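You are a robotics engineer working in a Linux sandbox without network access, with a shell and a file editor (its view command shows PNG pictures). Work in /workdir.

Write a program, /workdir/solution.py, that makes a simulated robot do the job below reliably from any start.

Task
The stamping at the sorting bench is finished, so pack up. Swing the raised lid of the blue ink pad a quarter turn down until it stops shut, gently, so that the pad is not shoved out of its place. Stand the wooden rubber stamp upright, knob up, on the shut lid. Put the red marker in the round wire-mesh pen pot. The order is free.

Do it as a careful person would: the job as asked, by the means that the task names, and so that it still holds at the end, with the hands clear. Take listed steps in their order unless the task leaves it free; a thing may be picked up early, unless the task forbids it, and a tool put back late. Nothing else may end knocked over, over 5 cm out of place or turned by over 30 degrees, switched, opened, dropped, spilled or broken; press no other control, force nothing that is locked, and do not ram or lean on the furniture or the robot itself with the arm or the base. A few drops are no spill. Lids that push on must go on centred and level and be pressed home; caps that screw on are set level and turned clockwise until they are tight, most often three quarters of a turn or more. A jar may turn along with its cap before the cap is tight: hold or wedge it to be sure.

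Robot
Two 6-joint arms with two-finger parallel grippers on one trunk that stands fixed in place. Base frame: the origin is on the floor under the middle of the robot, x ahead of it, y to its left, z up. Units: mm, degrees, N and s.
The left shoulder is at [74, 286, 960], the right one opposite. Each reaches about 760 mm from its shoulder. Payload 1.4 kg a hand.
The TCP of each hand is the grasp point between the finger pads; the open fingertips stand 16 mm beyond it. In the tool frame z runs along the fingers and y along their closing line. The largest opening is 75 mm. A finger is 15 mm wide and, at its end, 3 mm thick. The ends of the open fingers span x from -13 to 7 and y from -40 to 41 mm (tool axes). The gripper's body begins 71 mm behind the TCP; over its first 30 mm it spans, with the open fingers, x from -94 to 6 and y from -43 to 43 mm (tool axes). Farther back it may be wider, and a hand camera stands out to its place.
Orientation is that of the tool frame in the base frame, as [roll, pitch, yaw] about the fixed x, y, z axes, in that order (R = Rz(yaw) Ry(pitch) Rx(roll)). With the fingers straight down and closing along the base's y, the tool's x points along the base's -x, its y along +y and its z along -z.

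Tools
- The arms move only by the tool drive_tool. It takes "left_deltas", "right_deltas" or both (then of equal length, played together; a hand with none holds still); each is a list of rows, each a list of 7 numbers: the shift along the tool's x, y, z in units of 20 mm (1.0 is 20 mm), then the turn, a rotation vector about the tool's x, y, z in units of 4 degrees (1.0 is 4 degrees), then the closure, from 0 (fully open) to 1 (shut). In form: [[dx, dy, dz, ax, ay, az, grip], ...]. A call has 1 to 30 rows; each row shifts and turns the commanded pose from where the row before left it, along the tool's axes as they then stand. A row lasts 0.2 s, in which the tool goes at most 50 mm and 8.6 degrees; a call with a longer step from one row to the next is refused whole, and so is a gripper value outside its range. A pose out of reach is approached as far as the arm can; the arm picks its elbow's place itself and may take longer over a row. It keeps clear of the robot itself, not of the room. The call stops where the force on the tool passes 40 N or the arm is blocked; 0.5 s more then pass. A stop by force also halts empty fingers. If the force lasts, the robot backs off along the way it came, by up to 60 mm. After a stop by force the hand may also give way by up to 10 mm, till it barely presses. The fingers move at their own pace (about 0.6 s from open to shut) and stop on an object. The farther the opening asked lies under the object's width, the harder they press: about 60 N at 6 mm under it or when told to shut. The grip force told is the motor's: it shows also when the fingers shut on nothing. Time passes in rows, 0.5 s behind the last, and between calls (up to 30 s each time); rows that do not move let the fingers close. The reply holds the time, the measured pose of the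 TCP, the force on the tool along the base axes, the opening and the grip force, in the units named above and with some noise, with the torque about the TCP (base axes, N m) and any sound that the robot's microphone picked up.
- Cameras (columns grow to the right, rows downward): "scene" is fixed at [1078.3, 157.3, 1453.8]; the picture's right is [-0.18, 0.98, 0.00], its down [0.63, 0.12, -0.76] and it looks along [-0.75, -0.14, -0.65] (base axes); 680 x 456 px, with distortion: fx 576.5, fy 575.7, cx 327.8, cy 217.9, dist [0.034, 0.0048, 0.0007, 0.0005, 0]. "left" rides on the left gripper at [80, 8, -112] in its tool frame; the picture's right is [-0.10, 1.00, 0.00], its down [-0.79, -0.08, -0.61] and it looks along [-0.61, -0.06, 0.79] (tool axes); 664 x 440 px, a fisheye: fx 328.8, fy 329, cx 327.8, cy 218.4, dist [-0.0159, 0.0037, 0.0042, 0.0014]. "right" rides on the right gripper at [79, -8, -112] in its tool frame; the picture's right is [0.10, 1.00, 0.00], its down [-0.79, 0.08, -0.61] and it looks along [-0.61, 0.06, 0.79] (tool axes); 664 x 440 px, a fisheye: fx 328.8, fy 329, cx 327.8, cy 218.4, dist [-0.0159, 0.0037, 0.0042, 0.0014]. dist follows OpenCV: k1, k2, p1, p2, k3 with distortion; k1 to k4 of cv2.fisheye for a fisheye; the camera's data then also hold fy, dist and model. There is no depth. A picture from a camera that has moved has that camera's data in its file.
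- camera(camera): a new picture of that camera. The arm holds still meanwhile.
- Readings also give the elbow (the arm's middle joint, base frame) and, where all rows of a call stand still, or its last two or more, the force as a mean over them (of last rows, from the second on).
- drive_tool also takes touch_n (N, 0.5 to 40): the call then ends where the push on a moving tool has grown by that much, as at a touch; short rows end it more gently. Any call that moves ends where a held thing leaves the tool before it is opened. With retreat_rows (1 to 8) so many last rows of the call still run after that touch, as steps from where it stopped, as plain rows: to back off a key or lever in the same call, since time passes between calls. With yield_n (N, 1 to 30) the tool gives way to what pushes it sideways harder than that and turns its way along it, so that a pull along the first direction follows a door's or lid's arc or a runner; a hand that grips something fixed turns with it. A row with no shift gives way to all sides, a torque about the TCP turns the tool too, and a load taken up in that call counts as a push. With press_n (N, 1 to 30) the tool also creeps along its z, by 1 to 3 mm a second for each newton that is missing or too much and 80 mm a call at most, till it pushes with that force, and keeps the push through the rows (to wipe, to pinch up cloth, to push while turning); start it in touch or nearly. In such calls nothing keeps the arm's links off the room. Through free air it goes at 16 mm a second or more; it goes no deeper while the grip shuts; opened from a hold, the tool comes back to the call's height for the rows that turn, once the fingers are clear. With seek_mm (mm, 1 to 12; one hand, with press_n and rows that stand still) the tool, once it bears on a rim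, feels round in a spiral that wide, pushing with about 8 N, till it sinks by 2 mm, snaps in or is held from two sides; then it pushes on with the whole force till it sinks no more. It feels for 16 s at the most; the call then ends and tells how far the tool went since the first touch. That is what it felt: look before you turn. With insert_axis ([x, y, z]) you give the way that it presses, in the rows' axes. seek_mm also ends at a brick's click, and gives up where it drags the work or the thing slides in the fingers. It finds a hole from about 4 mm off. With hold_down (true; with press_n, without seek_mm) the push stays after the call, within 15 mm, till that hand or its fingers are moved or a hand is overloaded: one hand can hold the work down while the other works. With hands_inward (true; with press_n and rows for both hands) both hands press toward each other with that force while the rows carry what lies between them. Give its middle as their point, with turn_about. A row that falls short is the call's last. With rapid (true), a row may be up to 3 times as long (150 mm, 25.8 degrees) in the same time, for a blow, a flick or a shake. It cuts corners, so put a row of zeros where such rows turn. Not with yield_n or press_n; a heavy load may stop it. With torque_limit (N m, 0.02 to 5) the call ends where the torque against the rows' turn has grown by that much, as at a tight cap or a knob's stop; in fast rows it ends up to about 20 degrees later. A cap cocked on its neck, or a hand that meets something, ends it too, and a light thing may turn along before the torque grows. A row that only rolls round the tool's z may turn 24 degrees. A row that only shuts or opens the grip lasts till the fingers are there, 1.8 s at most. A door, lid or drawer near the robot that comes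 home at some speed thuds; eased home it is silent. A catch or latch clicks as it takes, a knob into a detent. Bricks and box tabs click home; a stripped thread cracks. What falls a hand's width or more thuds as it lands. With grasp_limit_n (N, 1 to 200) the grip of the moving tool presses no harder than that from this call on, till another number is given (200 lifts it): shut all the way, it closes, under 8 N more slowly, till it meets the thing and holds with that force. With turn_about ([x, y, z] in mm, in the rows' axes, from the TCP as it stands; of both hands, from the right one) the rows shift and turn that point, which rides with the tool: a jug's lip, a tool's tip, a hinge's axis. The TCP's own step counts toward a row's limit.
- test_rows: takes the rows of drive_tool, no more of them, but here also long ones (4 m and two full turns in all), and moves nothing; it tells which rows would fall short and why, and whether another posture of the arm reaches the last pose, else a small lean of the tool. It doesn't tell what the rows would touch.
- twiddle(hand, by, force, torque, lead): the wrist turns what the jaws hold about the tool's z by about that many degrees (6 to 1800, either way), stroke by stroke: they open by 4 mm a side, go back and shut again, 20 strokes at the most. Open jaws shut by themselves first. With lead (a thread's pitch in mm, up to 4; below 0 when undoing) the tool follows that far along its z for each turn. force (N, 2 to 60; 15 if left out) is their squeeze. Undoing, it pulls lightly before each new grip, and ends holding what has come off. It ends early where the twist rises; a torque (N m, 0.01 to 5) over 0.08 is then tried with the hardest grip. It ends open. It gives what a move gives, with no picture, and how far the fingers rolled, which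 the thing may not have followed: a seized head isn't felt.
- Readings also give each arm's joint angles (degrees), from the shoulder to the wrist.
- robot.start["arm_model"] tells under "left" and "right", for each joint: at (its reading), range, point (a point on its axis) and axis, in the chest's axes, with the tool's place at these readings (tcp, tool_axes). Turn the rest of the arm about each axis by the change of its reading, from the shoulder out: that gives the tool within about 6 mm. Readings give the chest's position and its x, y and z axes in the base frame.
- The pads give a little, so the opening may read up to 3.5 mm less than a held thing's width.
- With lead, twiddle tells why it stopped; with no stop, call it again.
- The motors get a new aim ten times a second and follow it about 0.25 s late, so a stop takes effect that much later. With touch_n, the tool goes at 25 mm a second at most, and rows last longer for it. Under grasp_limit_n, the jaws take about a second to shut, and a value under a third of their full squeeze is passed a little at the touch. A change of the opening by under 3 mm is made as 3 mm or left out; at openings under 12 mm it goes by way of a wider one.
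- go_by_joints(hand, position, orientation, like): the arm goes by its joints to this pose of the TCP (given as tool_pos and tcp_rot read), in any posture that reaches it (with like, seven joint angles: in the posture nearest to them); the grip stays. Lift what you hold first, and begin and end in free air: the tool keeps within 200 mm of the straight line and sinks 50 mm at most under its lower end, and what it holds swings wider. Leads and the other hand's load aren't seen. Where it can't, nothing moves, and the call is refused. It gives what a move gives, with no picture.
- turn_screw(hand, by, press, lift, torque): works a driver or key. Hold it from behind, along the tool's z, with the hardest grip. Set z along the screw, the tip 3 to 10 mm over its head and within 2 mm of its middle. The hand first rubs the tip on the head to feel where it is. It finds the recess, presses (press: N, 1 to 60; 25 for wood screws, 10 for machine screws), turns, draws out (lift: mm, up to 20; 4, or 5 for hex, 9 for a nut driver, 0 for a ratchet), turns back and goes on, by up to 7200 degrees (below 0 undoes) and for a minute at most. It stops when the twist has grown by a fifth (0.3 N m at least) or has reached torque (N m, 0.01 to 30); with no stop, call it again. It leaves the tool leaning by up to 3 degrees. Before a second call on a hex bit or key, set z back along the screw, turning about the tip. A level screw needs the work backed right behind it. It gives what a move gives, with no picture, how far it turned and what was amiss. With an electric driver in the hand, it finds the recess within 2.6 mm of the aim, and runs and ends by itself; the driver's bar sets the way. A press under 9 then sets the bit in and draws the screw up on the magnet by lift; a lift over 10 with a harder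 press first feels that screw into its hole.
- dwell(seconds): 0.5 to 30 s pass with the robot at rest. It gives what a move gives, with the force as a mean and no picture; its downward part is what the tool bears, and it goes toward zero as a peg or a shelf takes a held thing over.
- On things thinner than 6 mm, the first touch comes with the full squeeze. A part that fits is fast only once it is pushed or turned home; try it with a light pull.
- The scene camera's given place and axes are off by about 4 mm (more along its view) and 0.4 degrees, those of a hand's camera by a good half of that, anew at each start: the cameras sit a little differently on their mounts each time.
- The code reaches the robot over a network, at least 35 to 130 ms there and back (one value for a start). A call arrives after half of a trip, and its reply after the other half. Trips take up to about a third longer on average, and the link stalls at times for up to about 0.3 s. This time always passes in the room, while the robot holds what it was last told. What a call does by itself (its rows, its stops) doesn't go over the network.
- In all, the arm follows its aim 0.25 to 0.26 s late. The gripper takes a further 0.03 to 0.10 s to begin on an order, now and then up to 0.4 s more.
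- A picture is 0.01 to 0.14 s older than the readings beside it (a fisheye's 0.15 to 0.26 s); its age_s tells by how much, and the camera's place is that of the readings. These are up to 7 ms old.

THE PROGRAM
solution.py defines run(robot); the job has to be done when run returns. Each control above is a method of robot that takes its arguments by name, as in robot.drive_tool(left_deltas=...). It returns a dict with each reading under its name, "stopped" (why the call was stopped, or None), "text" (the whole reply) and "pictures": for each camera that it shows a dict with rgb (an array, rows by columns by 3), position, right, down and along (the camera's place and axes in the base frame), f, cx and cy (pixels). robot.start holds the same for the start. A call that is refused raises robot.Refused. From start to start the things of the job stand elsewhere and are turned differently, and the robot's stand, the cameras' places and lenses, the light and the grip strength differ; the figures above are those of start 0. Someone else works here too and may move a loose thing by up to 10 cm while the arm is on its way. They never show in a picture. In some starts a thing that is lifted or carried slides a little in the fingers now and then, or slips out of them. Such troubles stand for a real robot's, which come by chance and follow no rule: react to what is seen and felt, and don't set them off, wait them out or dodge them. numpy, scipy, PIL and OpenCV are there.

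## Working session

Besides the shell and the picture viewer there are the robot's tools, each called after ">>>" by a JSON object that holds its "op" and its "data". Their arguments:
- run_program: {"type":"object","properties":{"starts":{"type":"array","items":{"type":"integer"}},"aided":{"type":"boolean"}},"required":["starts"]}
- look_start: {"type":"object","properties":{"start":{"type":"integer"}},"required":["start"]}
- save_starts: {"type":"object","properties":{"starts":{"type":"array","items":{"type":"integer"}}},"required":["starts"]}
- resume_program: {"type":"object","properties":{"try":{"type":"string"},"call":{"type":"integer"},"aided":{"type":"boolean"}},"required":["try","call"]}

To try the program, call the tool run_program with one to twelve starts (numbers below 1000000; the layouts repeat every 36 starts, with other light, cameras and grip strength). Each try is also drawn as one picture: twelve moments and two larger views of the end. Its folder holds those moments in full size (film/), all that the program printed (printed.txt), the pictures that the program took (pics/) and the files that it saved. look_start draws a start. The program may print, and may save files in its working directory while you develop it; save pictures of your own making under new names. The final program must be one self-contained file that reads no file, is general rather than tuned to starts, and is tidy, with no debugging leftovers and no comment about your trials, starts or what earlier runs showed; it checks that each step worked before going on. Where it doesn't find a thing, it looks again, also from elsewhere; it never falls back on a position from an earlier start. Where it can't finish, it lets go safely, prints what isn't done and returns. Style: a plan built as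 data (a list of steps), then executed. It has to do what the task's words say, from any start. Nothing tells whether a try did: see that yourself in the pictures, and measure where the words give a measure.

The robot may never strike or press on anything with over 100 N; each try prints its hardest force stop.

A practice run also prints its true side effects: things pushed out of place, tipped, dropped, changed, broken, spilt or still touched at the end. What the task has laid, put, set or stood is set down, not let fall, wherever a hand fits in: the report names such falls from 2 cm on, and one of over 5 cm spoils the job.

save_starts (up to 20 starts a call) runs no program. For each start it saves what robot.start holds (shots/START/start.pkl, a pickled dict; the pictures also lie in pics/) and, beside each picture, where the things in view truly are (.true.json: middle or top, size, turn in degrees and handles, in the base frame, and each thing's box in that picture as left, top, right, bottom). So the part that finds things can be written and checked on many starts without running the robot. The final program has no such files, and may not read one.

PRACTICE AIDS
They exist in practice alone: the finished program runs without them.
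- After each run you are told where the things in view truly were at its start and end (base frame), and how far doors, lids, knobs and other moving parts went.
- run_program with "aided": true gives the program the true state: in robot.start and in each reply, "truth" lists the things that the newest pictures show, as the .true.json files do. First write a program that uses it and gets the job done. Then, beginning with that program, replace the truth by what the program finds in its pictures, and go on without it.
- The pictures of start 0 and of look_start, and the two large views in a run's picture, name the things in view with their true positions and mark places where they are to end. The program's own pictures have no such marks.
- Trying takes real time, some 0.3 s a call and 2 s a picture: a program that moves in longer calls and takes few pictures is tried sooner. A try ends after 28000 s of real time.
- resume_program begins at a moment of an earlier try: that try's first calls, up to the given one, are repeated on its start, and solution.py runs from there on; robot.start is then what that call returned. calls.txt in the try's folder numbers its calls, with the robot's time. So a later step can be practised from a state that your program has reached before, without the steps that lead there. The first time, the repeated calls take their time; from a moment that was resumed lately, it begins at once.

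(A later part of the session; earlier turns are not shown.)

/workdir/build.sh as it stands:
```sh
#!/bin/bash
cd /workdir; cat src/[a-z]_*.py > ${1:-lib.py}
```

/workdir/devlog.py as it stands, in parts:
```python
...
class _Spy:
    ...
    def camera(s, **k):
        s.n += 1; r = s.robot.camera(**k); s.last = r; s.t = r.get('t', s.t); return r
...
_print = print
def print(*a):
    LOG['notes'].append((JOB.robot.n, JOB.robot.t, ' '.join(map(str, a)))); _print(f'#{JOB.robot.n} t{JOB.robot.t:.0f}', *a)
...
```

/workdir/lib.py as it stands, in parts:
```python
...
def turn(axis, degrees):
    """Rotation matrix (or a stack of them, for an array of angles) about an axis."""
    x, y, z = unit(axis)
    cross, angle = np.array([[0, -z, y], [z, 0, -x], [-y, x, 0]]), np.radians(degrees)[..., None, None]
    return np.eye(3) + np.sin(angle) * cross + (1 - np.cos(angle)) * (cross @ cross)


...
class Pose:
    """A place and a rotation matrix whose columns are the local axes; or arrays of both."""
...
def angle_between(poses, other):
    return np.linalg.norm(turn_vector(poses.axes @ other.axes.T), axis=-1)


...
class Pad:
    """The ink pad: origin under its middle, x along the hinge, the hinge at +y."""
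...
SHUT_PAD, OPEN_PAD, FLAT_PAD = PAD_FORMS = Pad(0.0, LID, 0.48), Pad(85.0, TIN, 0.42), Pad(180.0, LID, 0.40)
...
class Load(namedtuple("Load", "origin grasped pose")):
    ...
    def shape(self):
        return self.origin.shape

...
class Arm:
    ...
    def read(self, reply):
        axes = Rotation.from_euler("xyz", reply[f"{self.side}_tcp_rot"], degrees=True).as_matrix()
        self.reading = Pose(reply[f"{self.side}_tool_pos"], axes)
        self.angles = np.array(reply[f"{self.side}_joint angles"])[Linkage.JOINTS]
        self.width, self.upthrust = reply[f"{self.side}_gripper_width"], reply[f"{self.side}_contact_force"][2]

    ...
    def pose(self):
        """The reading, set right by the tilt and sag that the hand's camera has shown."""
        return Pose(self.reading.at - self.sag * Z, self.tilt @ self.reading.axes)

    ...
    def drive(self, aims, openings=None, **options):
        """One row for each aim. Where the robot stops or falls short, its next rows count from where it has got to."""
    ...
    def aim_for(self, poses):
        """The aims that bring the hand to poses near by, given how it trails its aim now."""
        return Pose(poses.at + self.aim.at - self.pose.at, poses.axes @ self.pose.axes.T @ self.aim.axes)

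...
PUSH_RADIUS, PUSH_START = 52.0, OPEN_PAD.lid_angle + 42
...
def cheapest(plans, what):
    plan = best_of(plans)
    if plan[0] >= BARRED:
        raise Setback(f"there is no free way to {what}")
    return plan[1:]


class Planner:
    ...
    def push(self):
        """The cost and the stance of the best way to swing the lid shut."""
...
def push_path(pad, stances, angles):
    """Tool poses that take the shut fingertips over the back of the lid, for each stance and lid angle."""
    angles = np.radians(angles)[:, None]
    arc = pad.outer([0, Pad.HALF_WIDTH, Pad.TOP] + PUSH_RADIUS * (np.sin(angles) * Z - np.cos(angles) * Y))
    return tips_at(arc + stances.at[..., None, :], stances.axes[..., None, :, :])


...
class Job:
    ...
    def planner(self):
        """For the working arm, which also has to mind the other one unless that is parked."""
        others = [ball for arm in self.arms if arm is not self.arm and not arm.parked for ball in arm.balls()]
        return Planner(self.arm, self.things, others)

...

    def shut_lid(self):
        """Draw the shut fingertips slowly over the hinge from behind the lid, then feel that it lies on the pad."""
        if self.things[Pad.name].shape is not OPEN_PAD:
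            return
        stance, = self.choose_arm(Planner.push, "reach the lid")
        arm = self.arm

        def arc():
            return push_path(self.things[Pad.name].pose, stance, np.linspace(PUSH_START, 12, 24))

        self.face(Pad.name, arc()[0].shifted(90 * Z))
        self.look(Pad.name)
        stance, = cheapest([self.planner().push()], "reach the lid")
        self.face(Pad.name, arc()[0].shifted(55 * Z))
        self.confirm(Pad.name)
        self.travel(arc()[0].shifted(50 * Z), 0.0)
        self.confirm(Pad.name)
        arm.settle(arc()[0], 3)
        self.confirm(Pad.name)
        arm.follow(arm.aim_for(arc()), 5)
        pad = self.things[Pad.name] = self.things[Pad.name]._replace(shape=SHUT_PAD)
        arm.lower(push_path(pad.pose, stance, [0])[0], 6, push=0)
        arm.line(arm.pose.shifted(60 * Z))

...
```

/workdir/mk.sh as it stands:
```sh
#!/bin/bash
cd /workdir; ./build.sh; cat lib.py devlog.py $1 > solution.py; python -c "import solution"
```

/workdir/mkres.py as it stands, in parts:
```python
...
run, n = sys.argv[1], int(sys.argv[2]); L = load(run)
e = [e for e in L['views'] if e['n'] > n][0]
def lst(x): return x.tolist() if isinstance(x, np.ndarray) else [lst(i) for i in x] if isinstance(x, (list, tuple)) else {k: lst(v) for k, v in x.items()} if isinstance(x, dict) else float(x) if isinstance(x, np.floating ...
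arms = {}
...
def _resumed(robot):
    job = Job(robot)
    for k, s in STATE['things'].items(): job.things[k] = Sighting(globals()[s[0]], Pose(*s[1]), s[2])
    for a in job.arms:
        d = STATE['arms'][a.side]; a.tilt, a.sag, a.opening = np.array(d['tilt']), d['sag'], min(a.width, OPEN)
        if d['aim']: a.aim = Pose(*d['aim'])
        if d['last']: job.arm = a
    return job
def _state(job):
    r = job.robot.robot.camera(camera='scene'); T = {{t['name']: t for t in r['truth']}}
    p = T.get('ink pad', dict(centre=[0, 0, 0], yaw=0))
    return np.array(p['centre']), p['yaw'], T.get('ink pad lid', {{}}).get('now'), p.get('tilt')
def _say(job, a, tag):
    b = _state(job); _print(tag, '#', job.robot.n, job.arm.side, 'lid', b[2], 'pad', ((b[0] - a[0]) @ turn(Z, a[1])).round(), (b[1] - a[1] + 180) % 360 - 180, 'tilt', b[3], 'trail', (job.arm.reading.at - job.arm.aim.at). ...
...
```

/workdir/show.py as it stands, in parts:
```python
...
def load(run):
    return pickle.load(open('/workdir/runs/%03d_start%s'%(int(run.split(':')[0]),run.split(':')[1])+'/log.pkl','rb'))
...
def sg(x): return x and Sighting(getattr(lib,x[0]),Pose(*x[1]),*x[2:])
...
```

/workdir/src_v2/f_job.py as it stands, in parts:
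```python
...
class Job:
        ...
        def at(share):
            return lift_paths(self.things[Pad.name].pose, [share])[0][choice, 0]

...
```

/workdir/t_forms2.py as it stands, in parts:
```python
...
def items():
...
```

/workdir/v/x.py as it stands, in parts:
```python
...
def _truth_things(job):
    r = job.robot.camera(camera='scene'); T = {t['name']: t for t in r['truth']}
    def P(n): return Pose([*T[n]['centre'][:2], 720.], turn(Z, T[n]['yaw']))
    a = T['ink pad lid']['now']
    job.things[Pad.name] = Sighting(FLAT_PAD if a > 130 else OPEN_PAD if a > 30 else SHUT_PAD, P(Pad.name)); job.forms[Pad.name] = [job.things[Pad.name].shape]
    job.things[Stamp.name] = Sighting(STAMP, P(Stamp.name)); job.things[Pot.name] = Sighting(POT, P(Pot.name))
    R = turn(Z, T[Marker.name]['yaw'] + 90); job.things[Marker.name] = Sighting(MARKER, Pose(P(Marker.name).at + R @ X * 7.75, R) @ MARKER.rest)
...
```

View /workdir/v/s.png

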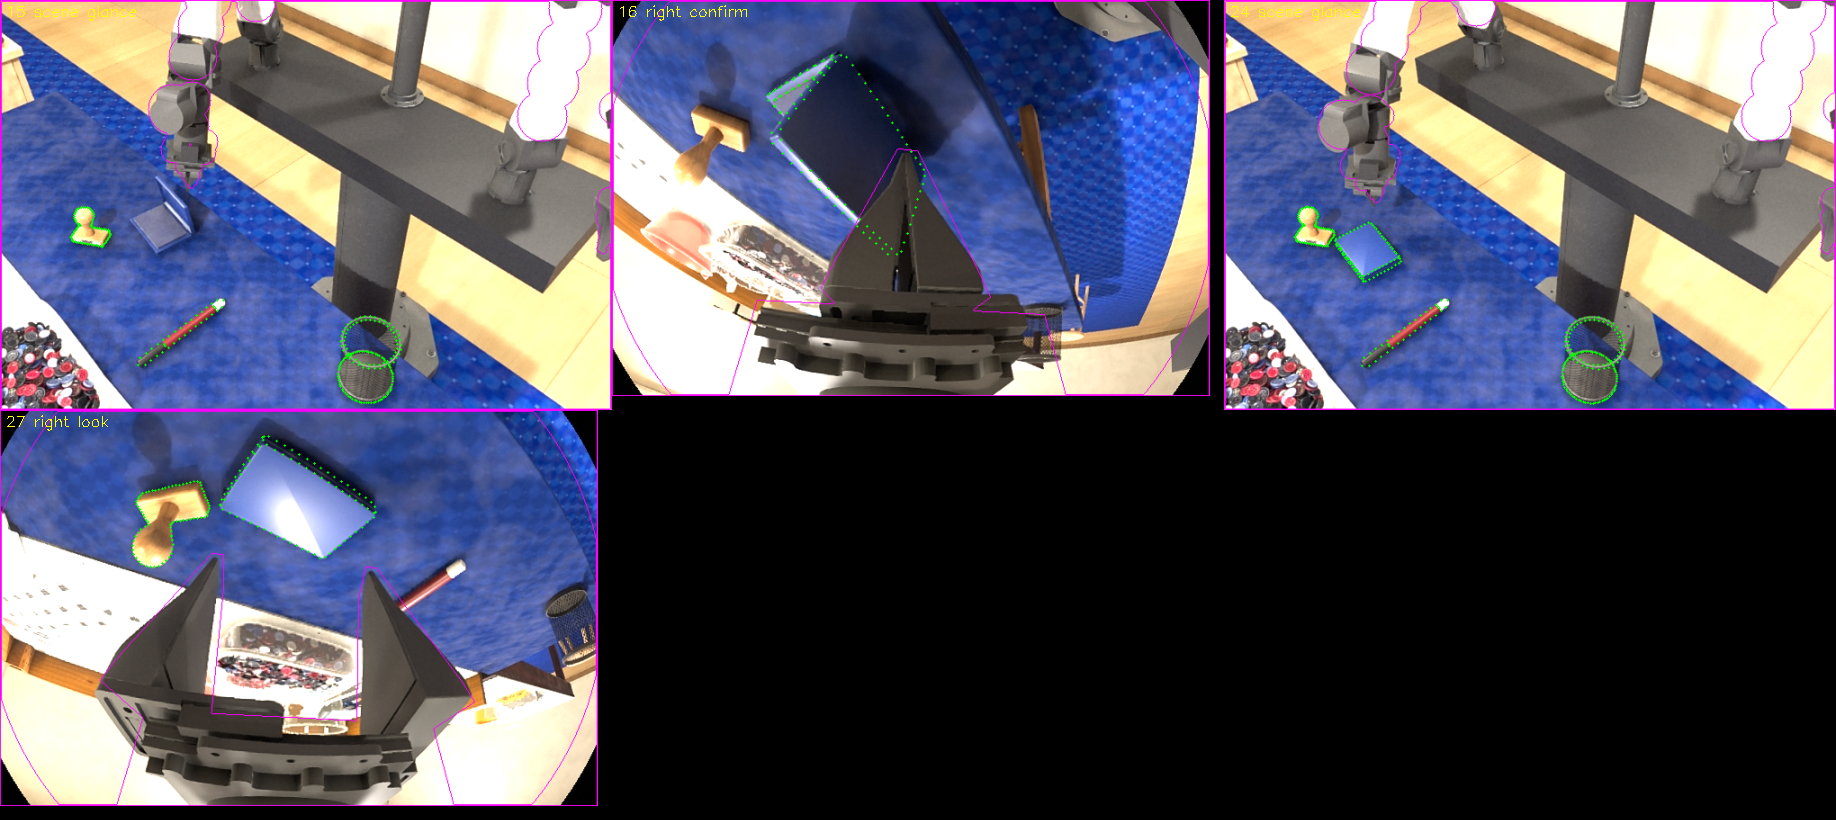

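```bash
cd /workdir && export OMP_NUM_THREADS=1 OPENBLAS_NUM_THREADS=1 && cat > t_stroke.py <<'E'
from show import *
tot=0
for d in sorted(glob.glob('runs/0[789]*_start*/log.pkl')+glob.glob('runs/1*_start*/log.pkl')):
    run=d.split('/')[1].replace('_start',':')
    try: L=load(run)
    except Exception: continue
    def pad(e):
        T={t['name']:t for t in e['truth'] or []}
        return T.get('ink pad') and (np.array(T['ink pad']['centre']),T['ink pad']['yaw'],T.get('ink pad lid',{}).get('now'))
    V=[(e['n'],pad(e)) for e in L['views'] if pad(e)]
    for m in L['moves']:
        if m['where'][-1:]==['shut_lid'] and m['rows']>15:
            a=[v for v in V if v[0]<m['n']]; b=[v for v in V if v[0]>m['n']]
            if not a or not b: continue
            a,b=a[-1][1],b[0][1]; tot+=1
            dd=(b[0]-a[0])@turn(Z,a[1])
            if np.linalg.norm(dd)>7: print(run,m['n'],'along hinge %.0f, forward %.0f'%(dd[0],-dd[1]),'turn',(b[1]-a[1]+180)%360-180,'lid',a[2],b[2],m['extra'])
print(tot)
E
python t_stroke.py
```

```text
075:2065 23 along hinge 74, forward 16 turn -1.0 lid 85.0 -0.0 {'heard': 'thud'}
076:3 20 along hinge -53, forward -3 turn -1.0 lid 85.0 -0.0 {'heard': 'thud'}
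086:28 55 along hinge -32, forward 66 turn -10.0 lid 84.3 180.0 {}
087:2107 21 along hinge -81, forward 17 turn 1.0 lid 85.0 -0.0 {'heard': 'thud'}
089:2120 22 along hinge -68, forward 51 turn 2.0 lid 85.0 -0.0 {'heard': 'thud'}
089:2127 19 along hinge -72, forward 5 turn 0.0 lid 85.0 -0.0 {'heard': 'thud'}
090:2133 18 along hinge 8, forward -68 turn 1.0 lid 85.0 -0.0 {'heard': 'thud'}
093:3001 20 along hinge -65, forward 71 turn -1.0 lid 85.0 -0.0 {'heard': 'thud'}
096:3026 21 along hinge 57, forward 16 turn -1.0 lid 85.0 -0.0 {'heard': 'thud'}
100:3060 17 along hinge 36, forward 53 turn 0.0 lid 85.0 -0.0 {'heard': 'thud'}
100:3061 17 along hinge 33, forward 94 turn -1.0 lid 85.0 -0.0 {}
100:3086 21 along hinge 4, forward -17 turn -2.0 lid 85.0 -0.0 {'heard': 'thud'}
141
```

```bash
cd /workdir && cat > solution.py <<'E'
def run(robot):
    for i in range(2):
        r = robot.camera(camera='scene')
        print([(t['name'], t['centre'], t['yaw'], t.get('now')) for t in r['truth'] if 'ink' in t['name']])
        robot.dwell(seconds=2)
E
sed -n 14,25p runs/100_start3060/calls.txt | tr '\n' '|'; ls runs/100_start3060/film
```

```text
14 53.9 s drive_tool|15 53.9 s camera|16 55.3 s camera|17 66.4 s drive_tool|18 67.2 s drive_tool|19 67.9 s drive_tool|20 68.7 s drive_tool|21 69.5 s drive_tool|22 70.2 s drive_tool|23 72.0 s drive_tool|24 72.0 s camera|25 76.4 s drive_tool|00_0s.png
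01_31s.png
02_46s.png
03_72s.png
04_96s.png
05_105s.png
06_123s.png
07_150s.png
08_181s.png
09_204s.png
10_228s.png
11_258s.png
```

>>> {"op": "resume_program", "data": {"try": "100_start3060", "call": 17, "aided": true}}

```text
start 3060: the program crashed; ended at 66 s after 1 calls; force stops 0; side effects: ink pad was pushed out of place; picture: runs/101_start3060/film.png
truly, at the start (base frame, mm): ink pad lid middle [424.0, -157.0, 764.0], turned to 85.0 degrees (shut 0.0, open 180.0); rubber stamp middle [567.0, -231.0, 759.0], turned 124.0 degrees; ink pad middle [463.0, -162.0, 726.0], turned 83.0 degrees; red marker middle [565.0, 55.0, 727.0], turned -90.0 degrees; pen pot middle [427.0, 309.0, 769.0], turned -148.0 degrees
truly, at the end (base frame, mm): ink pad lid middle [520.0, -133.0, 733.0], turned to -0.0 degrees (shut 0.0, open 180.0); rubber stamp middle [567.0, -231.0, 759.0], turned 124.0 degrees; ink pad middle [520.0, -133.0, 726.0], turned 83.0 degrees; red marker middle [565.0, 55.0, 727.0], turned -90.0 degrees; pen pot middle [427.0, 309.0, 769.0], turned -148.0 degrees; marker cap middle [631.0, 55.0, 727.0], turned -90.0 degrees; oblong transfer offcut middle [800.0, -277.0, 725.0], its own corners [[785.0, -252.0, 724.0], [787.0, -304.0, 724.0], [815.0, -303.0, 724.0], [813.0, -251.0, 724.0]], 100% lying open; cut-out transfer middle [823.0, -261.0, 725.0], its own corners [[796.0, -236.0, 724.0], [797.0, -285.0, 726.0], [849.0, -267.0, 724.0], [849.0, -254.0, 724.0]], 100% lying open; oblong clear tub middle [799.0, -9.0, 754.0], turned -92.0 degrees; pointed transfer offcut middle [836.0, -311.0, 724.0], its own corners [[821.0, -301.0, 724.0], [821.0, -301.0, 724.0], [847.0, -323.0, 724.0], [850.0, -302.0, 724.0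]], 100% lying open
truly, parts that move: ink pad lid turns from 0 (shut) to 180 (open) degrees: 85 at the start, -0 to 85 on the way, -0 at the end
Traceback (most recent call last):
  File "solution.py", line 4, in run
    print([(t['name'], t['centre'], t['yaw'], t.get('now')) for t in r['truth'] if 'ink' in t['name']])
                                    ~^^^^^^^
KeyError: 'yaw'
```

```bash
cd /workdir && export OMP_NUM_THREADS=1 OPENBLAS_NUM_THREADS=1 && cat > exp25.py <<'E'
def _run(robot):
    job = _resumed(robot); arm = job.arm = job.arms[1]
    job.things[Pad.name] = job.things[Pad.name]._replace(shape=OPEN_PAD)
    stance, = cheapest([job.planner().push()], "x")
    pad = job.things[Pad.name].pose
    stance = Pose(stance.at, arm.pose.axes)
    _print('stance', stance.at, 'start', push_path(pad, stance, [PUSH_START])[0].at, arm.pose.at)
    aims = arm.aim_for(push_path(pad, stance, np.linspace(PUSH_START, 12, 24)))
    a = _state(job)
    for i in range(1, 24, 2):
        arm.drive(aims[i:i + 2]); _say(job, a, f'{i} {arm.pose.at.round()}')
E
python - <<'E'
import re
s=open('/workdir/mkres.py').read()
if 'views\'] if e[\'n\'] >= n' not in s:
    open('/workdir/mkres2.py','w').write(s.replace("if e['n'] > n][0]","if e['n'] >= n][0]"))
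E
python mkres2.py 100:3060 16 exp25.py
```

```text
(no output)
```

>>> {"op": "resume_program", "data": {"try": "100_start3060", "call": 16, "aided": true}}

```text
start 3060: the program ran to its end; ended at 68 s after 28 calls; force stops 0; side effects: none; picture: runs/102_start3060/film.png
truly, at the start (base frame, mm): ink pad lid middle [424.0, -157.0, 764.0], turned to 85.0 degrees (shut 0.0, open 180.0); rubber stamp middle [567.0, -231.0, 759.0], turned 124.0 degrees; ink pad middle [463.0, -162.0, 726.0], turned 83.0 degrees; red marker middle [565.0, 55.0, 727.0], turned -90.0 degrees; pen pot middle [427.0, 309.0, 769.0], turned -148.0 degrees
truly, at the end (base frame, mm): ink pad lid middle [520.0, -133.0, 733.0], turned to -0.0 degrees (shut 0.0, open 180.0); rubber stamp middle [567.0, -231.0, 759.0], turned 124.0 degrees; ink pad middle [520.0, -133.0, 726.0], turned 83.0 degrees; red marker middle [565.0, 55.0, 727.0], turned -90.0 degrees; pen pot middle [427.0, 309.0, 769.0], turned -148.0 degrees; marker cap middle [631.0, 55.0, 727.0], turned -90.0 degrees; oblong transfer offcut middle [800.0, -277.0, 725.0], its own corners [[785.0, -252.0, 724.0], [787.0, -304.0, 724.0], [815.0, -303.0, 724.0], [813.0, -251.0, 724.0]], 100% lying open; cut-out transfer middle [823.0, -261.0, 725.0], its own corners [[796.0, -236.0, 724.0], [797.0, -285.0, 726.0], [849.0, -267.0, 724.0], [849.0, -254.0, 724.0]], 100% lying open; oblong clear tub middle [799.0, -9.0, 754.0], turned -92.0 degrees; pointed transfer offcut middle [836.0, -311.0, 724.0], its own corners [[821.0, -301.0, 724.0], [821.0, -301.0, 724.0], [847.0, -323.0, 724.0], [850.0, -302.0, 724.0]], 100% lying open
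truly, parts that move: ink pad lid turns from 0 (shut) to 180 (open) degrees: 85 at the start, -0 to 85 on the way, -0 at the end
stance [0. 0. 0.] start [ 387.80369358 -157.81201765  793.63221387] [ 387.8        -157.7         793.77082388]
1 [ 392. -160.  795.] # 4 right lid 85.0 pad [0. 0. 0.] 0.0 tilt 0 trail [-1.  0.  1.] w 0.0
3 [ 400. -161.  798.] # 5 right lid 85.0 pad [0. 0. 0.] 0.0 tilt 0 trail [-1.  1.  1.] w 0.0
5 [ 409. -162.  801.] # 6 right lid 85.0 pad [0. 0. 0.] 0.0 tilt 0 trail [-1.  1.  2.] w 0.0
7 [ 418. -164.  801.] # 7 right lid 79.6 pad [0. 0. 0.] 0.0 tilt 0 trail [-1.  0.  2.] w 0.0
9 [ 427. -165.  800.] # 8 right lid 70.9 pad [0. 0. 0.] 0.0 tilt 0 trail [-1.  1.  2.] w 0.0
11 [ 436. -167.  798.] # 9 right lid -0.0 pad [0. 0. 0.] 0.0 tilt 0 trail [-0.  1.  3.] w 0.0
13 [ 444. -168.  793.] # 10 right lid -0.0 pad [ 32. -47.   0.] 0.0 tilt 0 trail [-1.  0.  3.] w 0.0
15 [ 450. -170.  788.] # 11 right lid -0.0 pad [ 36. -53.   0.] 0.0 tilt 0 trail [-2.  0.  2.] w 0.0
17 [ 454. -171.  780.] # 12 right lid -0.0 pad [ 36. -53.   0.] 0.0 tilt 0 trail [-3. -0.  2.] w 0.0
19 [ 460. -172.  773.] # 13 right lid -0.0 pad [ 36. -53.   0.] 0.0 tilt 0 trail [-2. -0.  2.] w 0.0
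21 [ 463. -172.  765.] # 14 right lid -0.0 pad [ 36. -53.   0.] 0.0 tilt 0 trail [-2. -0.  3.] w 0.0
23 [ 464. -173.  760.] # 15 right lid -0.0 pad [ 36. -53.   0.] 0.0 tilt 0 trail [-2. -0.  2.] w 0.0
```

```bash
cd /workdir && export OMP_NUM_THREADS=1 OPENBLAS_NUM_THREADS=1 && python show.py 100:3086 moves 56 90 | cut -c1-170 | grep -v lower/lower; python - <<'E'
from show import *
L=load('100:3086')
for e in L['views']:
    for s,a in e['arms'].items():
        if a['load'] and e['cam']==s and a['load'][0]=='MARKER':
            p,g=Pose(*a['load'][1]),Pose(*a['load'][2]); print(e['n'],s,e['where'][-3:-1],'turn',round(float(angle_between(p,g))),'shift',(p.at-g.at).round(), 'pot',np.round(e['things']['pen pot'][1][0]))
E
python show.py 100:3086 views "[63,64]" 0.8
```

```text
59 134.6 l 7 do/pick/grip [459.1, 38.2, 741.6] lag [0.6, -0.4, 4.1] 0.5 F [-1, 1, 1] w 13.2  
60 136.7 l 8 attempt/do/pick [454.0, 41.4, 786.0] lag [-4.4, 2.9, -11.5] 1.4 F [1, 1, -3] w 13.2  
62 145.4 l 30 set_down/face/travel [414.4, -41.8, 977.8] lag [-0.7, -2.2, 0.5] 2.0 F [-7, 0, -1] w 13.2  
63 146.2 l 1 set_down/face/travel [416.8, -41.1, 981.6] lag [-0.3, -1.6, -0.5] 1.8 F [-9, 0, 0] w 13.2  
69 159.8 l 30 put_back/set_down/travel [441.9, 48.2, 831.3] lag [-2.4, 2.1, -1.8] 0.8 F [-9, 6, -1] w 13.2  
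70 165.7 l 27 put_back/set_down/travel [565.7, 79.6, 790.7] lag [2.6, -1.4, 12.7] 1.0 F [-3, 3, 3] w 13.2  
71 166.7 l 2 set_down/settle/settle [567.5, 79.2, 783.1] lag [7.0, -3.2, 17.8] 2.4 F [-1, 2, 4] w 13.2  
72 167.4 l 1 set_down/settle/settle [564.6, 80.2, 777.6] lag [8.4, -4.1, 17.5] 2.8 F [1, 0, 4] w 13.2  
82 176.4 l 3 set_down/let_go/grip [557.0, 84.8, 743.6] lag [1.8, 1.2, 3.5] 0.6 F [-1, 1, 0] w 16.2  
83 178.2 l 6 set_down/let_go/grip [555.3, 86.1, 743.1] lag [0.1, 2.5, 3.0] 0.6 F [2, -1, 1] w 36.3  
84 180.1 l 7 put_back/set_down/let_go [542.3, 77.4, 778.4] lag [-3.6, 4.8, -9.7] 1.3 F [1, 0, -3] w 36.3  
85 181.5 l 4 put_back/set_down/let_go [542.8, 77.3, 828.7] lag [-3.1, 4.9, -9.4] 1.4 F [4, -3, -3] w 36.3  
86 188.6 l 30 check_marker/overlook/travel [357.3, 68.2, 949.7] lag [2.3, -0.3, -2.9] 0.8 F [4, -2, 1] w 75.0  
87 189.5 l 2 check_marker/overlook/travel [344.5, 67.4, 948.4] lag [0.6, 0.9, -3.3] 0.7 F [7, -4, 1] w 75.0  
90 197.4 l 24 do/retire/travel [231.2, 505.0, 1027.1] lag [-2.5, -1.8, 1.2] 0.5 F [0, -2, -2] w 75.0  
65 left ['do', 'set_down'] turn 21 shift [-4.  0.  8.] pot [344.  64. 720.]
123 left ['do', 'set_down'] turn 2 shift [ 0. -0. -4.] pot [337.  56. 720.]
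126 left ['do', 'set_down'] turn 2 shift [-2.  0. -2.] pot [350.  67. 720.]
150 left ['do', 'set_down'] turn 2 shift [-2.  0. -2.] pot [350.  67. 720.]
[64]
```

View /workdir/v/s.png

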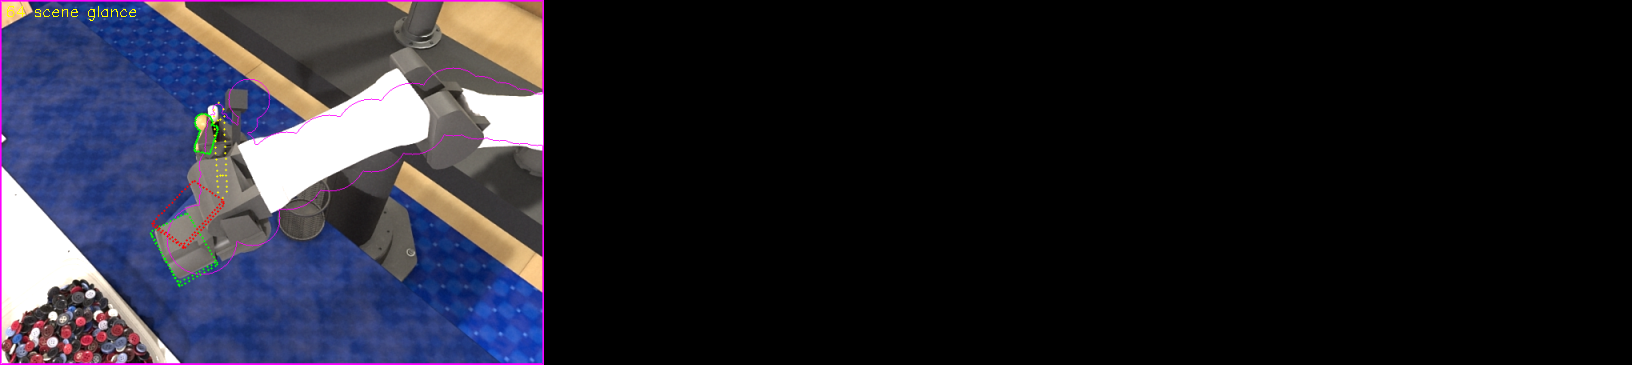

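```bash
cd /workdir && export OMP_NUM_THREADS=1 OPENBLAS_NUM_THREADS=1 && cat > t_glance.py <<'E'
from show import *
tot=0;bad=0
for d in sorted(glob.glob('runs/09[3-6]_start*/log.pkl')+glob.glob('runs/100_start*/log.pkl')):
    run=d.split('/')[1].replace('_start',':'); L=load(run); V=L['views']; last={}
    for e,nx in zip(V,V[1:]):
        for t in e['truth'] or []: last[t['name']]=np.array(t['centre'])
        if e['cam']!='scene' or 'glance' not in e['where']: continue
        for f in e['finds']:
            if not f['new']: continue
            new=sg(f['new']); name=new.shape.name; tot+=1
            off=np.linalg.norm((new.place-last[name])[:2])
            if off>35:
                took=name in nx['things'] and np.allclose(nx['things'][name][1][0],f['new'][1][0])
                bad+=1
                if took or run=='100:3086': print(run,e['n'],name,'off',round(off),'score',round(new.score,2),'share old',round(f['share'],2),'TAKEN' if took else '')
print(tot,bad)
E
python t_glance.py; grep -n "def find_again" -A16 src/c_view.py
```

```text
294:    def find_again(self, old, shapes):
295-        """The best sighting near an earlier one, or None. It takes less to believe that the thing has stayed."""
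296-        guess = (*old.place[:2], turn_vector(old.pose.axes @ old.shape.rest.axes.T)[2])
297-        found = [new.turned_like(old) for new in self.find_any(shapes, old.place, 130, guess)]
298-        found = [new for new in found if new.score > (0.35 if new.matches(old) else 1)]
299-        merits = [new.score + 0.3 if new.offset(old) < 25 else self.merit(new) for new in found]
300-        return found[np.argmax(merits)] if found else None
301-
302-    def edge_evidence(self, shape, pose, within):
303-        """How well a thing's edges show within so many mm, whatever glare does to its colours."""
304-        maps = self.evidence(min(within * self.pixels_per_mm(pose.outer(shape.key_spot)), 14))
305-        maps[EDGE_BINS:] = 1
306-        return self.scorer(shape, pose, 3.5, maps)(pose[None])[0]
307-
308-    def find_held_marker(self, hand, grasped):
309-        """The marker stays in the plane between the fingers, where each of a fan of sight lines
310-        meets its white end, its red barrel or neither. That tells its pose even when it points at the camera.Traceback (most recent call last):
  File "/workdir/t_glance.py", line 15, in <module>
    if took or run=='100:3086': print(run,e['n'],name,'off',round(off),'score',round(new.score,2),'share old',round(f['share'],2),'TAKEN' if took else '')
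                                                                                                              ~~~~~^^^^^^^^^^^^^^
TypeError: type NoneType doesn't define __round__ method
```

```bash
cd /workdir && export OMP_NUM_THREADS=1 OPENBLAS_NUM_THREADS=1 && sed -i "s/if not f\['new'\]: continue/if not f['new'] or f['kind']!='find_again': continue/" t_glance.py && python t_glance.py
```

```text
095:2065 20 rubber stamp off 65 score 1.12 share old 1.0 TAKEN
3068 8
```

```bash
cd /workdir && export OMP_NUM_THREADS=1 OPENBLAS_NUM_THREADS=1 && diff -r src_v10 src; ./build.sh solution.py && awk 'length>120' solution.py | wc -l && python -c "import solution" && cp solution.py v/solution_103.py
```

```text
diff -r src_v10/d_arm.py src/d_arm.py
53a54,58
>     def sweep(self, down):
>         """Balls that hold it all the way, were it to pivot between the fingers until it hangs in a given direction."""
>         swing = np.angle((down @ [1j, 0, 1]) / (self.balls.mean(0) @ [1j, 0, 1, 0]), deg=True)
>         return carried(Pose(np.zeros(3), turn(Y, np.linspace(0, swing, 7))), self.balls).reshape(-1, 4)
> 
diff -r src_v10/e_plan.py src/e_plan.py
116a117,132
>     def hazard(self, across, opening):
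>         """A cost for what may be brushed in passing: the hand trails below its aim, and a load may sag or pivot."""
>         load = self.arm.load
>         cost = min(self.crowding(across.shifted(-(28 if load else 8) * Z), opening, (), load).max(), 10)
>         if load:
>             gaps = self.clearance(carried(across, load.sweep(-self.arm.pose.axes[2])), (BENCH, load.shape.name))
>             cost += np.square(max(25 - gaps.min(), 0) / 20)
>         return cost
> 
>     def crossings(self, a, b, shares):
>         """The ways from one pose to another: straight, by the joints, and with a load also bowed to either side."""
>         first, last = self.arm.linkage.inverse(Pose.join(a, b))[0]
>         straight, by_joints = a.toward(b, shares), self.arm.linkage.forward(first + np.outer(shares, last - first))[0]
>         bow = 0.3 * np.outer(np.sin(np.pi * shares), np.cross(Z, b.at - a.at))
>         return [straight, by_joints, *(straight.shifted(side * bow) for side in (1, -1) if self.arm.load)]
> 
118,122c134,136
<         """A fine path to a pose: up, across (straight or by the joints) and down, as low as is safe.
<         On the way across the hand trails below its aim and a load may hang low, so that part needs the most room."""
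<         start, linkage, shares = self.arm.pose, self.arm.linkage, np.linspace(0, 1, 25)
<         options, droop = [], 28 if self.arm.load else 8
<         for rise, fall, by_joints in product(ROUTE_LIFTS, ROUTE_LIFTS, (False, True)):
---
>         """A fine path to a pose: up, across and down, as low as is safe."""
>         start, shares, options = self.arm.pose, np.linspace(0, 1, 25), []
>         for rise, fall in product(ROUTE_LIFTS, ROUTE_LIFTS):
124,132c138,145
<             first, last = linkage.inverse(Pose.join(a, b))[0]
<             across = linkage.forward(first + np.outer(shares, last - first))[0] if by_joints else a.toward(b, shares)
<             path = Pose.join(start.toward(a, shares[:-1:4]), across, b.toward(end, shares[4::4]))
<             costs = self.strain(path, opening, (), self.arm.load)
<             gone, left = (separation(path, pose) for pose in (start, end))
<             excess = costs - np.maximum(costs[0] * (gone < 90), costs[-1] * (left < 12))
<             if abs(np.diff(linkage.inverse(path)[0], axis=0)).max() < 25:
<                 risk = min(self.crowding(across.shifted(-droop * Z), opening, (), self.arm.load).max(), 10)
<                 options.append((2 * excess.max() + 12 * risk + (rise + fall) / 60 + 0.4 * by_joints, path))
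---
>             for across, detour in zip(self.crossings(a, b, shares), (0, 0.4, 1, 1)):
>                 path = Pose.join(start.toward(a, shares[:-1:4]), across, b.toward(end, shares[4::4]))
>                 costs = self.strain(path, opening, (), self.arm.load)
>                 gone, left = (separation(path, pose) for pose in (start, end))
>                 excess = costs - np.maximum(costs[0] * (gone < 90), costs[-1] * (left < 12))
>                 if abs(np.diff(self.arm.linkage.inverse(path)[0], axis=0)).max() < 25:
>                     risk = 2 * excess.max() + 12 * self.hazard(across, opening)
>                     options.append((risk + (rise + fall) / 60 + detour, path))
0
```

>>> {"op": "run_program", "data": {"starts": [181,182,183,184,185,186,187,188,189,190,191,192]}}

```text
start 181: the program ran to its end; ended at 275 s after 149 calls; force stops 0; side effects: none; picture: runs/103_start181/film.png
truly, at the start (base frame, mm): ink pad lid middle [550.0, -60.0, 764.0], turned to 85.0 degrees (shut 0.0, open 180.0); rubber stamp middle [424.0, -219.0, 759.0], turned -111.0 degrees; ink pad middle [544.0, -98.0, 726.0], turned -9.0 degrees; red marker middle [565.0, 5.0, 727.0], turned -90.0 degrees; pen pot middle [436.0, 238.0, 769.0], turned 91.0 degrees
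truly, at the end (base frame, mm): ink pad lid middle [545.0, -98.0, 733.0], turned to -0.0 degrees (shut 0.0, open 180.0); rubber stamp middle [544.0, -104.0, 775.0], turned -9.0 degrees; ink pad middle [545.0, -98.0, 726.0], turned -9.0 degrees; red marker middle [442.0, 246.0, 814.0], turned 60.0 degrees; pen pot middle [436.0, 238.0, 769.0], turned 91.0 degrees; marker cap middle [442.0, 246.0, 747.0], turned 60.0 degrees
truly, parts that move: ink pad lid turns from 0 (shut) to 180 (open) degrees: 85 at the start, -0 to 85 on the way, -0 at the end
All done.

start 182: the program ran to its end; ended at 480 s after 237 calls; force stops 0; side effects: ink pad was pushed out of place; picture: runs/103_start182/film.png
truly, at the start (base frame, mm): ink pad lid middle [618.0, -80.0, 764.0], turned to 85.0 degrees (shut 0.0, open 180.0); rubber stamp middle [430.0, -339.0, 759.0], turned -74.0 degrees; ink pad middle [601.0, -45.0, 726.0], turned -154.0 degrees; red marker middle [565.0, 55.0, 727.0], turned -90.0 degrees; pen pot middle [436.0, 207.0, 769.0], turned -167.0 degrees
truly, at the end (base frame, mm): ink pad lid middle [499.0, -8.0, 733.0], turned to -0.0 degrees (shut 0.0, open 180.0); rubber stamp middle [499.0, -9.0, 775.0], turned -138.0 degrees; ink pad middle [499.0, -8.0, 726.0], turned -123.0 degrees; red marker middle [426.0, 200.0, 803.0], turned 118.0 degrees; pen pot middle [439.0, 213.0, 769.0], turned -170.0 degrees
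truly, parts that move: ink pad lid turns from 0 (shut) to 180 (open) degrees: 85 at the start, -0 to 180 on the way, -0 at the end
setback: the ink pad is not as it was thought to be
setback: the red marker did not come to rest at the right height
setback: the red marker did not come to rest at the right height
All done.

start 183: the program ran to its end; ended at 268 s after 140 calls; force stops 0; side effects: none; picture: runs/103_start183/film.png
truly, at the start (base frame, mm): ink pad lid middle [422.0, -2.0, 764.0], turned to 85.0 degrees (shut 0.0, open 180.0); rubber stamp middle [354.0, -43.0, 759.0], turned -63.0 degrees; ink pad middle [459.0, -14.0, 726.0], turned 72.0 degrees; red marker middle [465.0, 105.0, 727.0], turned -90.0 degrees; pen pot middle [518.0, 249.0, 769.0], turned 79.0 degrees; marker cap middle [532.0, 105.0, 727.0], turned -90.0 degrees
truly, at the end (base frame, mm): ink pad lid middle [461.0, -13.0, 733.0], turned to -0.0 degrees (shut 0.0, open 180.0); rubber stamp middle [470.0, -15.0, 775.0], turned -125.0 degrees; ink pad middle [461.0, -13.0, 726.0], turned 72.0 degrees; red marker middle [523.0, 267.0, 803.0], turned 53.0 degrees; pen pot middle [518.0, 249.0, 769.0], turned 79.0 degrees
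truly, parts that move: ink pad lid turns from 0 (shut) to 180 (open) degrees: 85 at the start, -0 to 85 on the way, -0 at the end
All done.

start 184: the program ran to its end; ended at 394 s after 192 calls; force stops 0; side effects: none; picture: runs/103_start184/film.png
truly, at the start (base frame, mm): ink pad lid middle [414.0, -189.0, 764.0], turned to 85.0 degrees (shut 0.0, open 180.0); rubber stamp middle [333.0, -266.0, 759.0], turned 80.0 degrees; ink pad middle [433.0, -155.0, 726.0], turned 150.0 degrees; red marker middle [465.0, 55.0, 727.0], turned -90.0 degrees; pen pot middle [484.0, 246.0, 769.0], turned -96.0 degrees; marker cap middle [531.0, 55.0, 727.0], turned -90.0 degrees
truly, at the end (base frame, mm): ink pad lid middle [530.0, -153.0, 733.0], turned to -0.0 degrees (shut 0.0, open 180.0); rubber stamp middle [532.0, -147.0, 775.0], turned -29.0 degrees; ink pad middle [530.0, -153.0, 726.0], turned 133.0 degrees; red marker middle [473.0, 232.0, 802.0], turned 44.0 degrees; pen pot middle [484.0, 246.0, 769.0], turned -96.0 degrees; marker cap middle [493.0, 262.0, 746.0], turned 44.0 degrees
truly, parts that move: ink pad lid turns from 0 (shut) to 180 (open) degrees: 85 at the start, -0 to 180 on the way, -0 at the end; large catalogue cover turns from 0 (shut) to 178 (open) degrees: -0 at the start, -0 to -0 on the way, -0 at the end
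setback: the ink pad is not where it was
setback: the lid is not seen to be shut
All done.

start 185: the program ran to its end; ended at 269 s after 139 calls; force stops 0; side effects: none; picture: runs/103_start185/film.png
truly, at the start (base frame, mm): ink pad lid middle [490.0, -53.0, 764.0], turned to 85.0 degrees (shut 0.0, open 180.0); rubber stamp middle [374.0, -112.0, 759.0], turned 70.0 degrees; ink pad middle [527.0, -40.0, 726.0], turned 109.0 degrees; red marker middle [515.0, 55.0, 727.0], turned -90.0 degrees; pen pot middle [574.0, 161.0, 769.0], turned 133.0 degrees; marker cap middle [581.0, 55.0, 727.0], turned -90.0 degrees
truly, at the end (base frame, mm): ink pad lid middle [527.0, -40.0, 733.0], turned to -0.0 degrees (shut 0.0, open 180.0); rubber stamp middle [533.0, -35.0, 775.0], turned 110.0 degrees; ink pad middle [527.0, -40.0, 726.0], turned 109.0 degrees; red marker middle [560.0, 183.0, 811.0], turned -82.0 degrees; pen pot middle [574.0, 161.0, 769.0], turned 133.0 degrees
truly, parts that move: ink pad lid turns from 0 (shut) to 180 (open) degrees: 85 at the start, -0 to 85 on the way, -0 at the end
All done.

start 186: the program ran to its end; ended at 271 s after 145 calls; force stops 0; side effects: none; picture: runs/103_start186/film.png
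truly, at the start (base frame, mm): ink pad lid middle [494.0, -106.0, 764.0], turned to 85.0 degrees (shut 0.0, open 180.0); rubber stamp middle [410.0, -252.0, 759.0], turned 90.0 degrees; ink pad middle [462.0, -84.0, 726.0], turned -125.0 degrees; red marker middle [465.0, 55.0, 727.0], turned -90.0 degrees; pen pot middle [459.0, 165.0, 769.0], turned -129.0 degrees; marker cap middle [531.0, 55.0, 727.0], turned -90.0 degrees
truly, at the end (base frame, mm): ink pad lid middle [462.0, -84.0, 733.0], turned to -0.0 degrees (shut 0.0, open 180.0); rubber stamp middle [460.0, -71.0, 775.0], turned 66.0 degrees; ink pad middle [462.0, -84.0, 726.0], turned -125.0 degrees; red marker middle [471.0, 178.0, 802.0], turned 120.0 degrees; pen pot middle [459.0, 165.0, 769.0], turned -129.0 degrees
truly, parts that move: ink pad lid turns from 0 (shut) to 180 (open) degrees: 85 at the start, -0 to 85 on the way, -0 at the end; large catalogue cover turns from 0 (shut) to 178 (open) degrees: -0 at the start, -0 to -0 on the way, -0 at the end
All done.

start 187: the program ran to its end; ended at 320 s after 160 calls; force stops 0; side effects: none; picture: runs/103_start187/film.png
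truly, at the start (base frame, mm): ink pad lid middle [457.0, -124.0, 764.0], turned to 85.0 degrees (shut 0.0, open 180.0); rubber stamp middle [328.0, -165.0, 759.0], turned 150.0 degrees; ink pad middle [418.0, -126.0, 726.0], turned -87.0 degrees; red marker middle [465.0, 5.0, 727.0], turned -90.0 degrees; pen pot middle [500.0, 90.0, 769.0], turned 180.0 degrees; marker cap middle [531.0, 5.0, 727.0], turned -90.0 degrees
truly, at the end (base frame, mm): ink pad lid middle [410.0, -186.0, 733.0], turned to -0.0 degrees (shut 0.0, open 180.0); rubber stamp middle [414.0, -184.0, 775.0], turned 118.0 degrees; ink pad middle [410.0, -186.0, 726.0], turned -78.0 degrees; red marker middle [495.0, 88.0, 814.0], turned -97.0 degrees; pen pot middle [500.0, 90.0, 769.0], turned 180.0 degrees
truly, parts that move: ink pad lid turns from 0 (shut) to 180 (open) degrees: 85 at the start, -0 to 86.5 on the way, -0 at the end
setback: the ink pad has been moved
setback: the lid is not seen to be shut
All done.

start 188: the program ran to its end; ended at 280 s after 152 calls; force stops 0; side effects: none; picture: runs/103_start188/film.png
truly, at the start (base frame, mm): ink pad lid middle [542.0, -171.0, 764.0], turned to 85.0 degrees (shut 0.0, open 180.0); rubber stamp middle [346.0, -276.0, 759.0], turned -171.0 degrees; ink pad middle [528.0, -207.0, 726.0], turned -21.0 degrees; red marker middle [515.0, 55.0, 727.0], turned -90.0 degrees; pen pot middle [380.0, 176.0, 769.0], turned -64.0 degrees; marker cap middle [581.0, 55.0, 727.0], turned -90.0 degrees
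truly, at the end (base frame, mm): ink pad lid middle [527.0, -208.0, 733.0], turned to -0.0 degrees (shut 0.0, open 180.0); rubber stamp middle [530.0, -205.0, 775.0], turned -171.0 degrees; ink pad middle [527.0, -208.0, 726.0], turned -21.0 degrees; red marker middle [394.0, 176.0, 814.0], turned 33.0 degrees; pen pot middle [380.0, 176.0, 769.0], turned -63.0 degrees
truly, parts that move: ink pad lid turns from 0 (shut) to 180 (open) degrees: 85 at the start, -0 to 85 on the way, -0 at the end; large catalogue cover turns from 0 (shut) to 178 (open) degrees: -0 at the start, -0 to -0 on the way, -0 at the end
All done.

start 189: the program ran to its end; ended at 269 s after 145 calls; force stops 0; side effects: none; picture: runs/103_start189/film.png
truly, at the start (base frame, mm): ink pad lid middle [495.0, -55.0, 764.0], turned to 85.0 degrees (shut 0.0, open 180.0); rubber stamp middle [314.0, -197.0, 759.0], turned -63.0 degrees; ink pad middle [496.0, -94.0, 726.0], turned 2.0 degrees; red marker middle [465.0, 105.0, 727.0], turned -90.0 degrees; pen pot middle [389.0, 275.0, 769.0], turned 102.0 degrees; marker cap middle [532.0, 105.0, 727.0], turned -90.0 degrees
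truly, at the end (base frame, mm): ink pad lid middle [497.0, -95.0, 733.0], turned to -0.0 degrees (shut 0.0, open 180.0); rubber stamp middle [499.0, -94.0, 775.0], turned 18.0 degrees; ink pad middle [497.0, -95.0, 726.0], turned 2.0 degrees; red marker middle [402.0, 288.0, 803.0], turned 46.0 degrees; pen pot middle [389.0, 275.0, 769.0], turned 102.0 degrees; marker cap middle [387.0, 256.0, 747.0], turned 46.0 degrees
truly, parts that move: ink pad lid turns from 0 (shut) to 180 (open) degrees: 85 at the start, -0 to 85 on the way, -0 at the end
All done.

start 190: the program ran to its end; ended at 259 s after 140 calls; force stops 0; side effects: none; picture: runs/103_start190/film.png
truly, at the start (base frame, mm): ink pad lid middle [557.0, -147.0, 764.0], turned to 85.0 degrees (shut 0.0, open 180.0); rubber stamp middle [438.0, -238.0, 759.0], turned -116.0 degrees; ink pad middle [596.0, -149.0, 726.0], turned 86.0 degrees; red marker middle [614.0, -45.0, 727.0], turned -90.0 degrees; pen pot middle [471.0, 187.0, 769.0], turned 58.0 degrees
truly, at the end (base frame, mm): ink pad lid middle [597.0, -149.0, 733.0], turned to -0.0 degrees (shut 0.0, open 180.0); rubber stamp middle [601.0, -151.0, 775.0], turned -91.0 degrees; ink pad middle [597.0, -149.0, 726.0], turned 86.0 degrees; red marker middle [480.0, 182.0, 814.0], turned -42.0 degrees; pen pot middle [471.0, 187.0, 769.0], turned 58.0 degrees
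truly, parts that move: ink pad lid turns from 0 (shut) to 180 (open) degrees: 85 at the start, -0 to 85 on the way, -0 at the end
All done.

start 191: the program ran to its end; ended at 264 s after 146 calls; force stops 0; side effects: none; picture: runs/103_start191/film.png
truly, at the start (base frame, mm): ink pad lid middle [472.0, -87.0, 764.0], turned to 85.0 degrees (shut 0.0, open 180.0); rubber stamp middle [451.0, -308.0, 759.0], turned 70.0 degrees; ink pad middle [494.0, -119.0, 726.0], turned 34.0 degrees; red marker middle [565.0, 55.0, 727.0], turned -90.0 degrees; pen pot middle [415.0, 285.0, 769.0], turned -61.0 degrees
truly, at the end (base frame, mm): ink pad lid middle [442.0, -167.0, 733.0], turned to -0.0 degrees (shut 0.0, open 180.0); rubber stamp middle [441.0, -170.0, 775.0], turned 33.0 degrees; ink pad middle [442.0, -167.0, 726.0], turned 34.0 degrees; red marker middle [410.0, 260.0, 810.0], turned 83.0 degrees; pen pot middle [415.0, 285.0, 769.0], turned -61.0 degrees; marker cap middle [422.0, 281.0, 748.0], turned 83.0 degrees
truly, parts that move: ink pad lid turns from 0 (shut) to 180 (open) degrees: 85 at the start, -0 to 85 on the way, -0 at the end
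All done.

start 192: the program ran to its end; ended at 273 s after 148 calls; force stops 0; side effects: none; picture: runs/103_start192/film.png
truly, at the start (base frame, mm): ink pad lid middle [595.0, -142.0, 764.0], turned to 85.0 degrees (shut 0.0, open 180.0); rubber stamp middle [469.0, -380.0, 759.0], turned -21.0 degrees; ink pad middle [607.0, -105.0, 726.0], turned 161.0 degrees; red marker middle [565.0, 5.0, 727.0], turned -90.0 degrees; pen pot middle [434.0, 108.0, 769.0], turned 10.0 degrees
truly, at the end (base frame, mm): ink pad lid middle [608.0, -105.0, 733.0], turned to -0.0 degrees (shut 0.0, open 180.0); rubber stamp middle [593.0, -112.0, 775.0], turned -32.0 degrees; ink pad middle [608.0, -105.0, 726.0], turned 161.0 degrees; red marker middle [440.0, 134.0, 812.0], turned -32.0 degrees; pen pot middle [434.0, 108.0, 769.0], turned 10.0 degrees
truly, parts that move: ink pad lid turns from 0 (shut) to 180 (open) degrees: 85 at the start, -0 to 85 on the way, -0 at the end; large catalogue cover turns from 0 (shut) to 178 (open) degrees: -0 at the start, -0 to -0 on the way, -0 at the end
All done.
```

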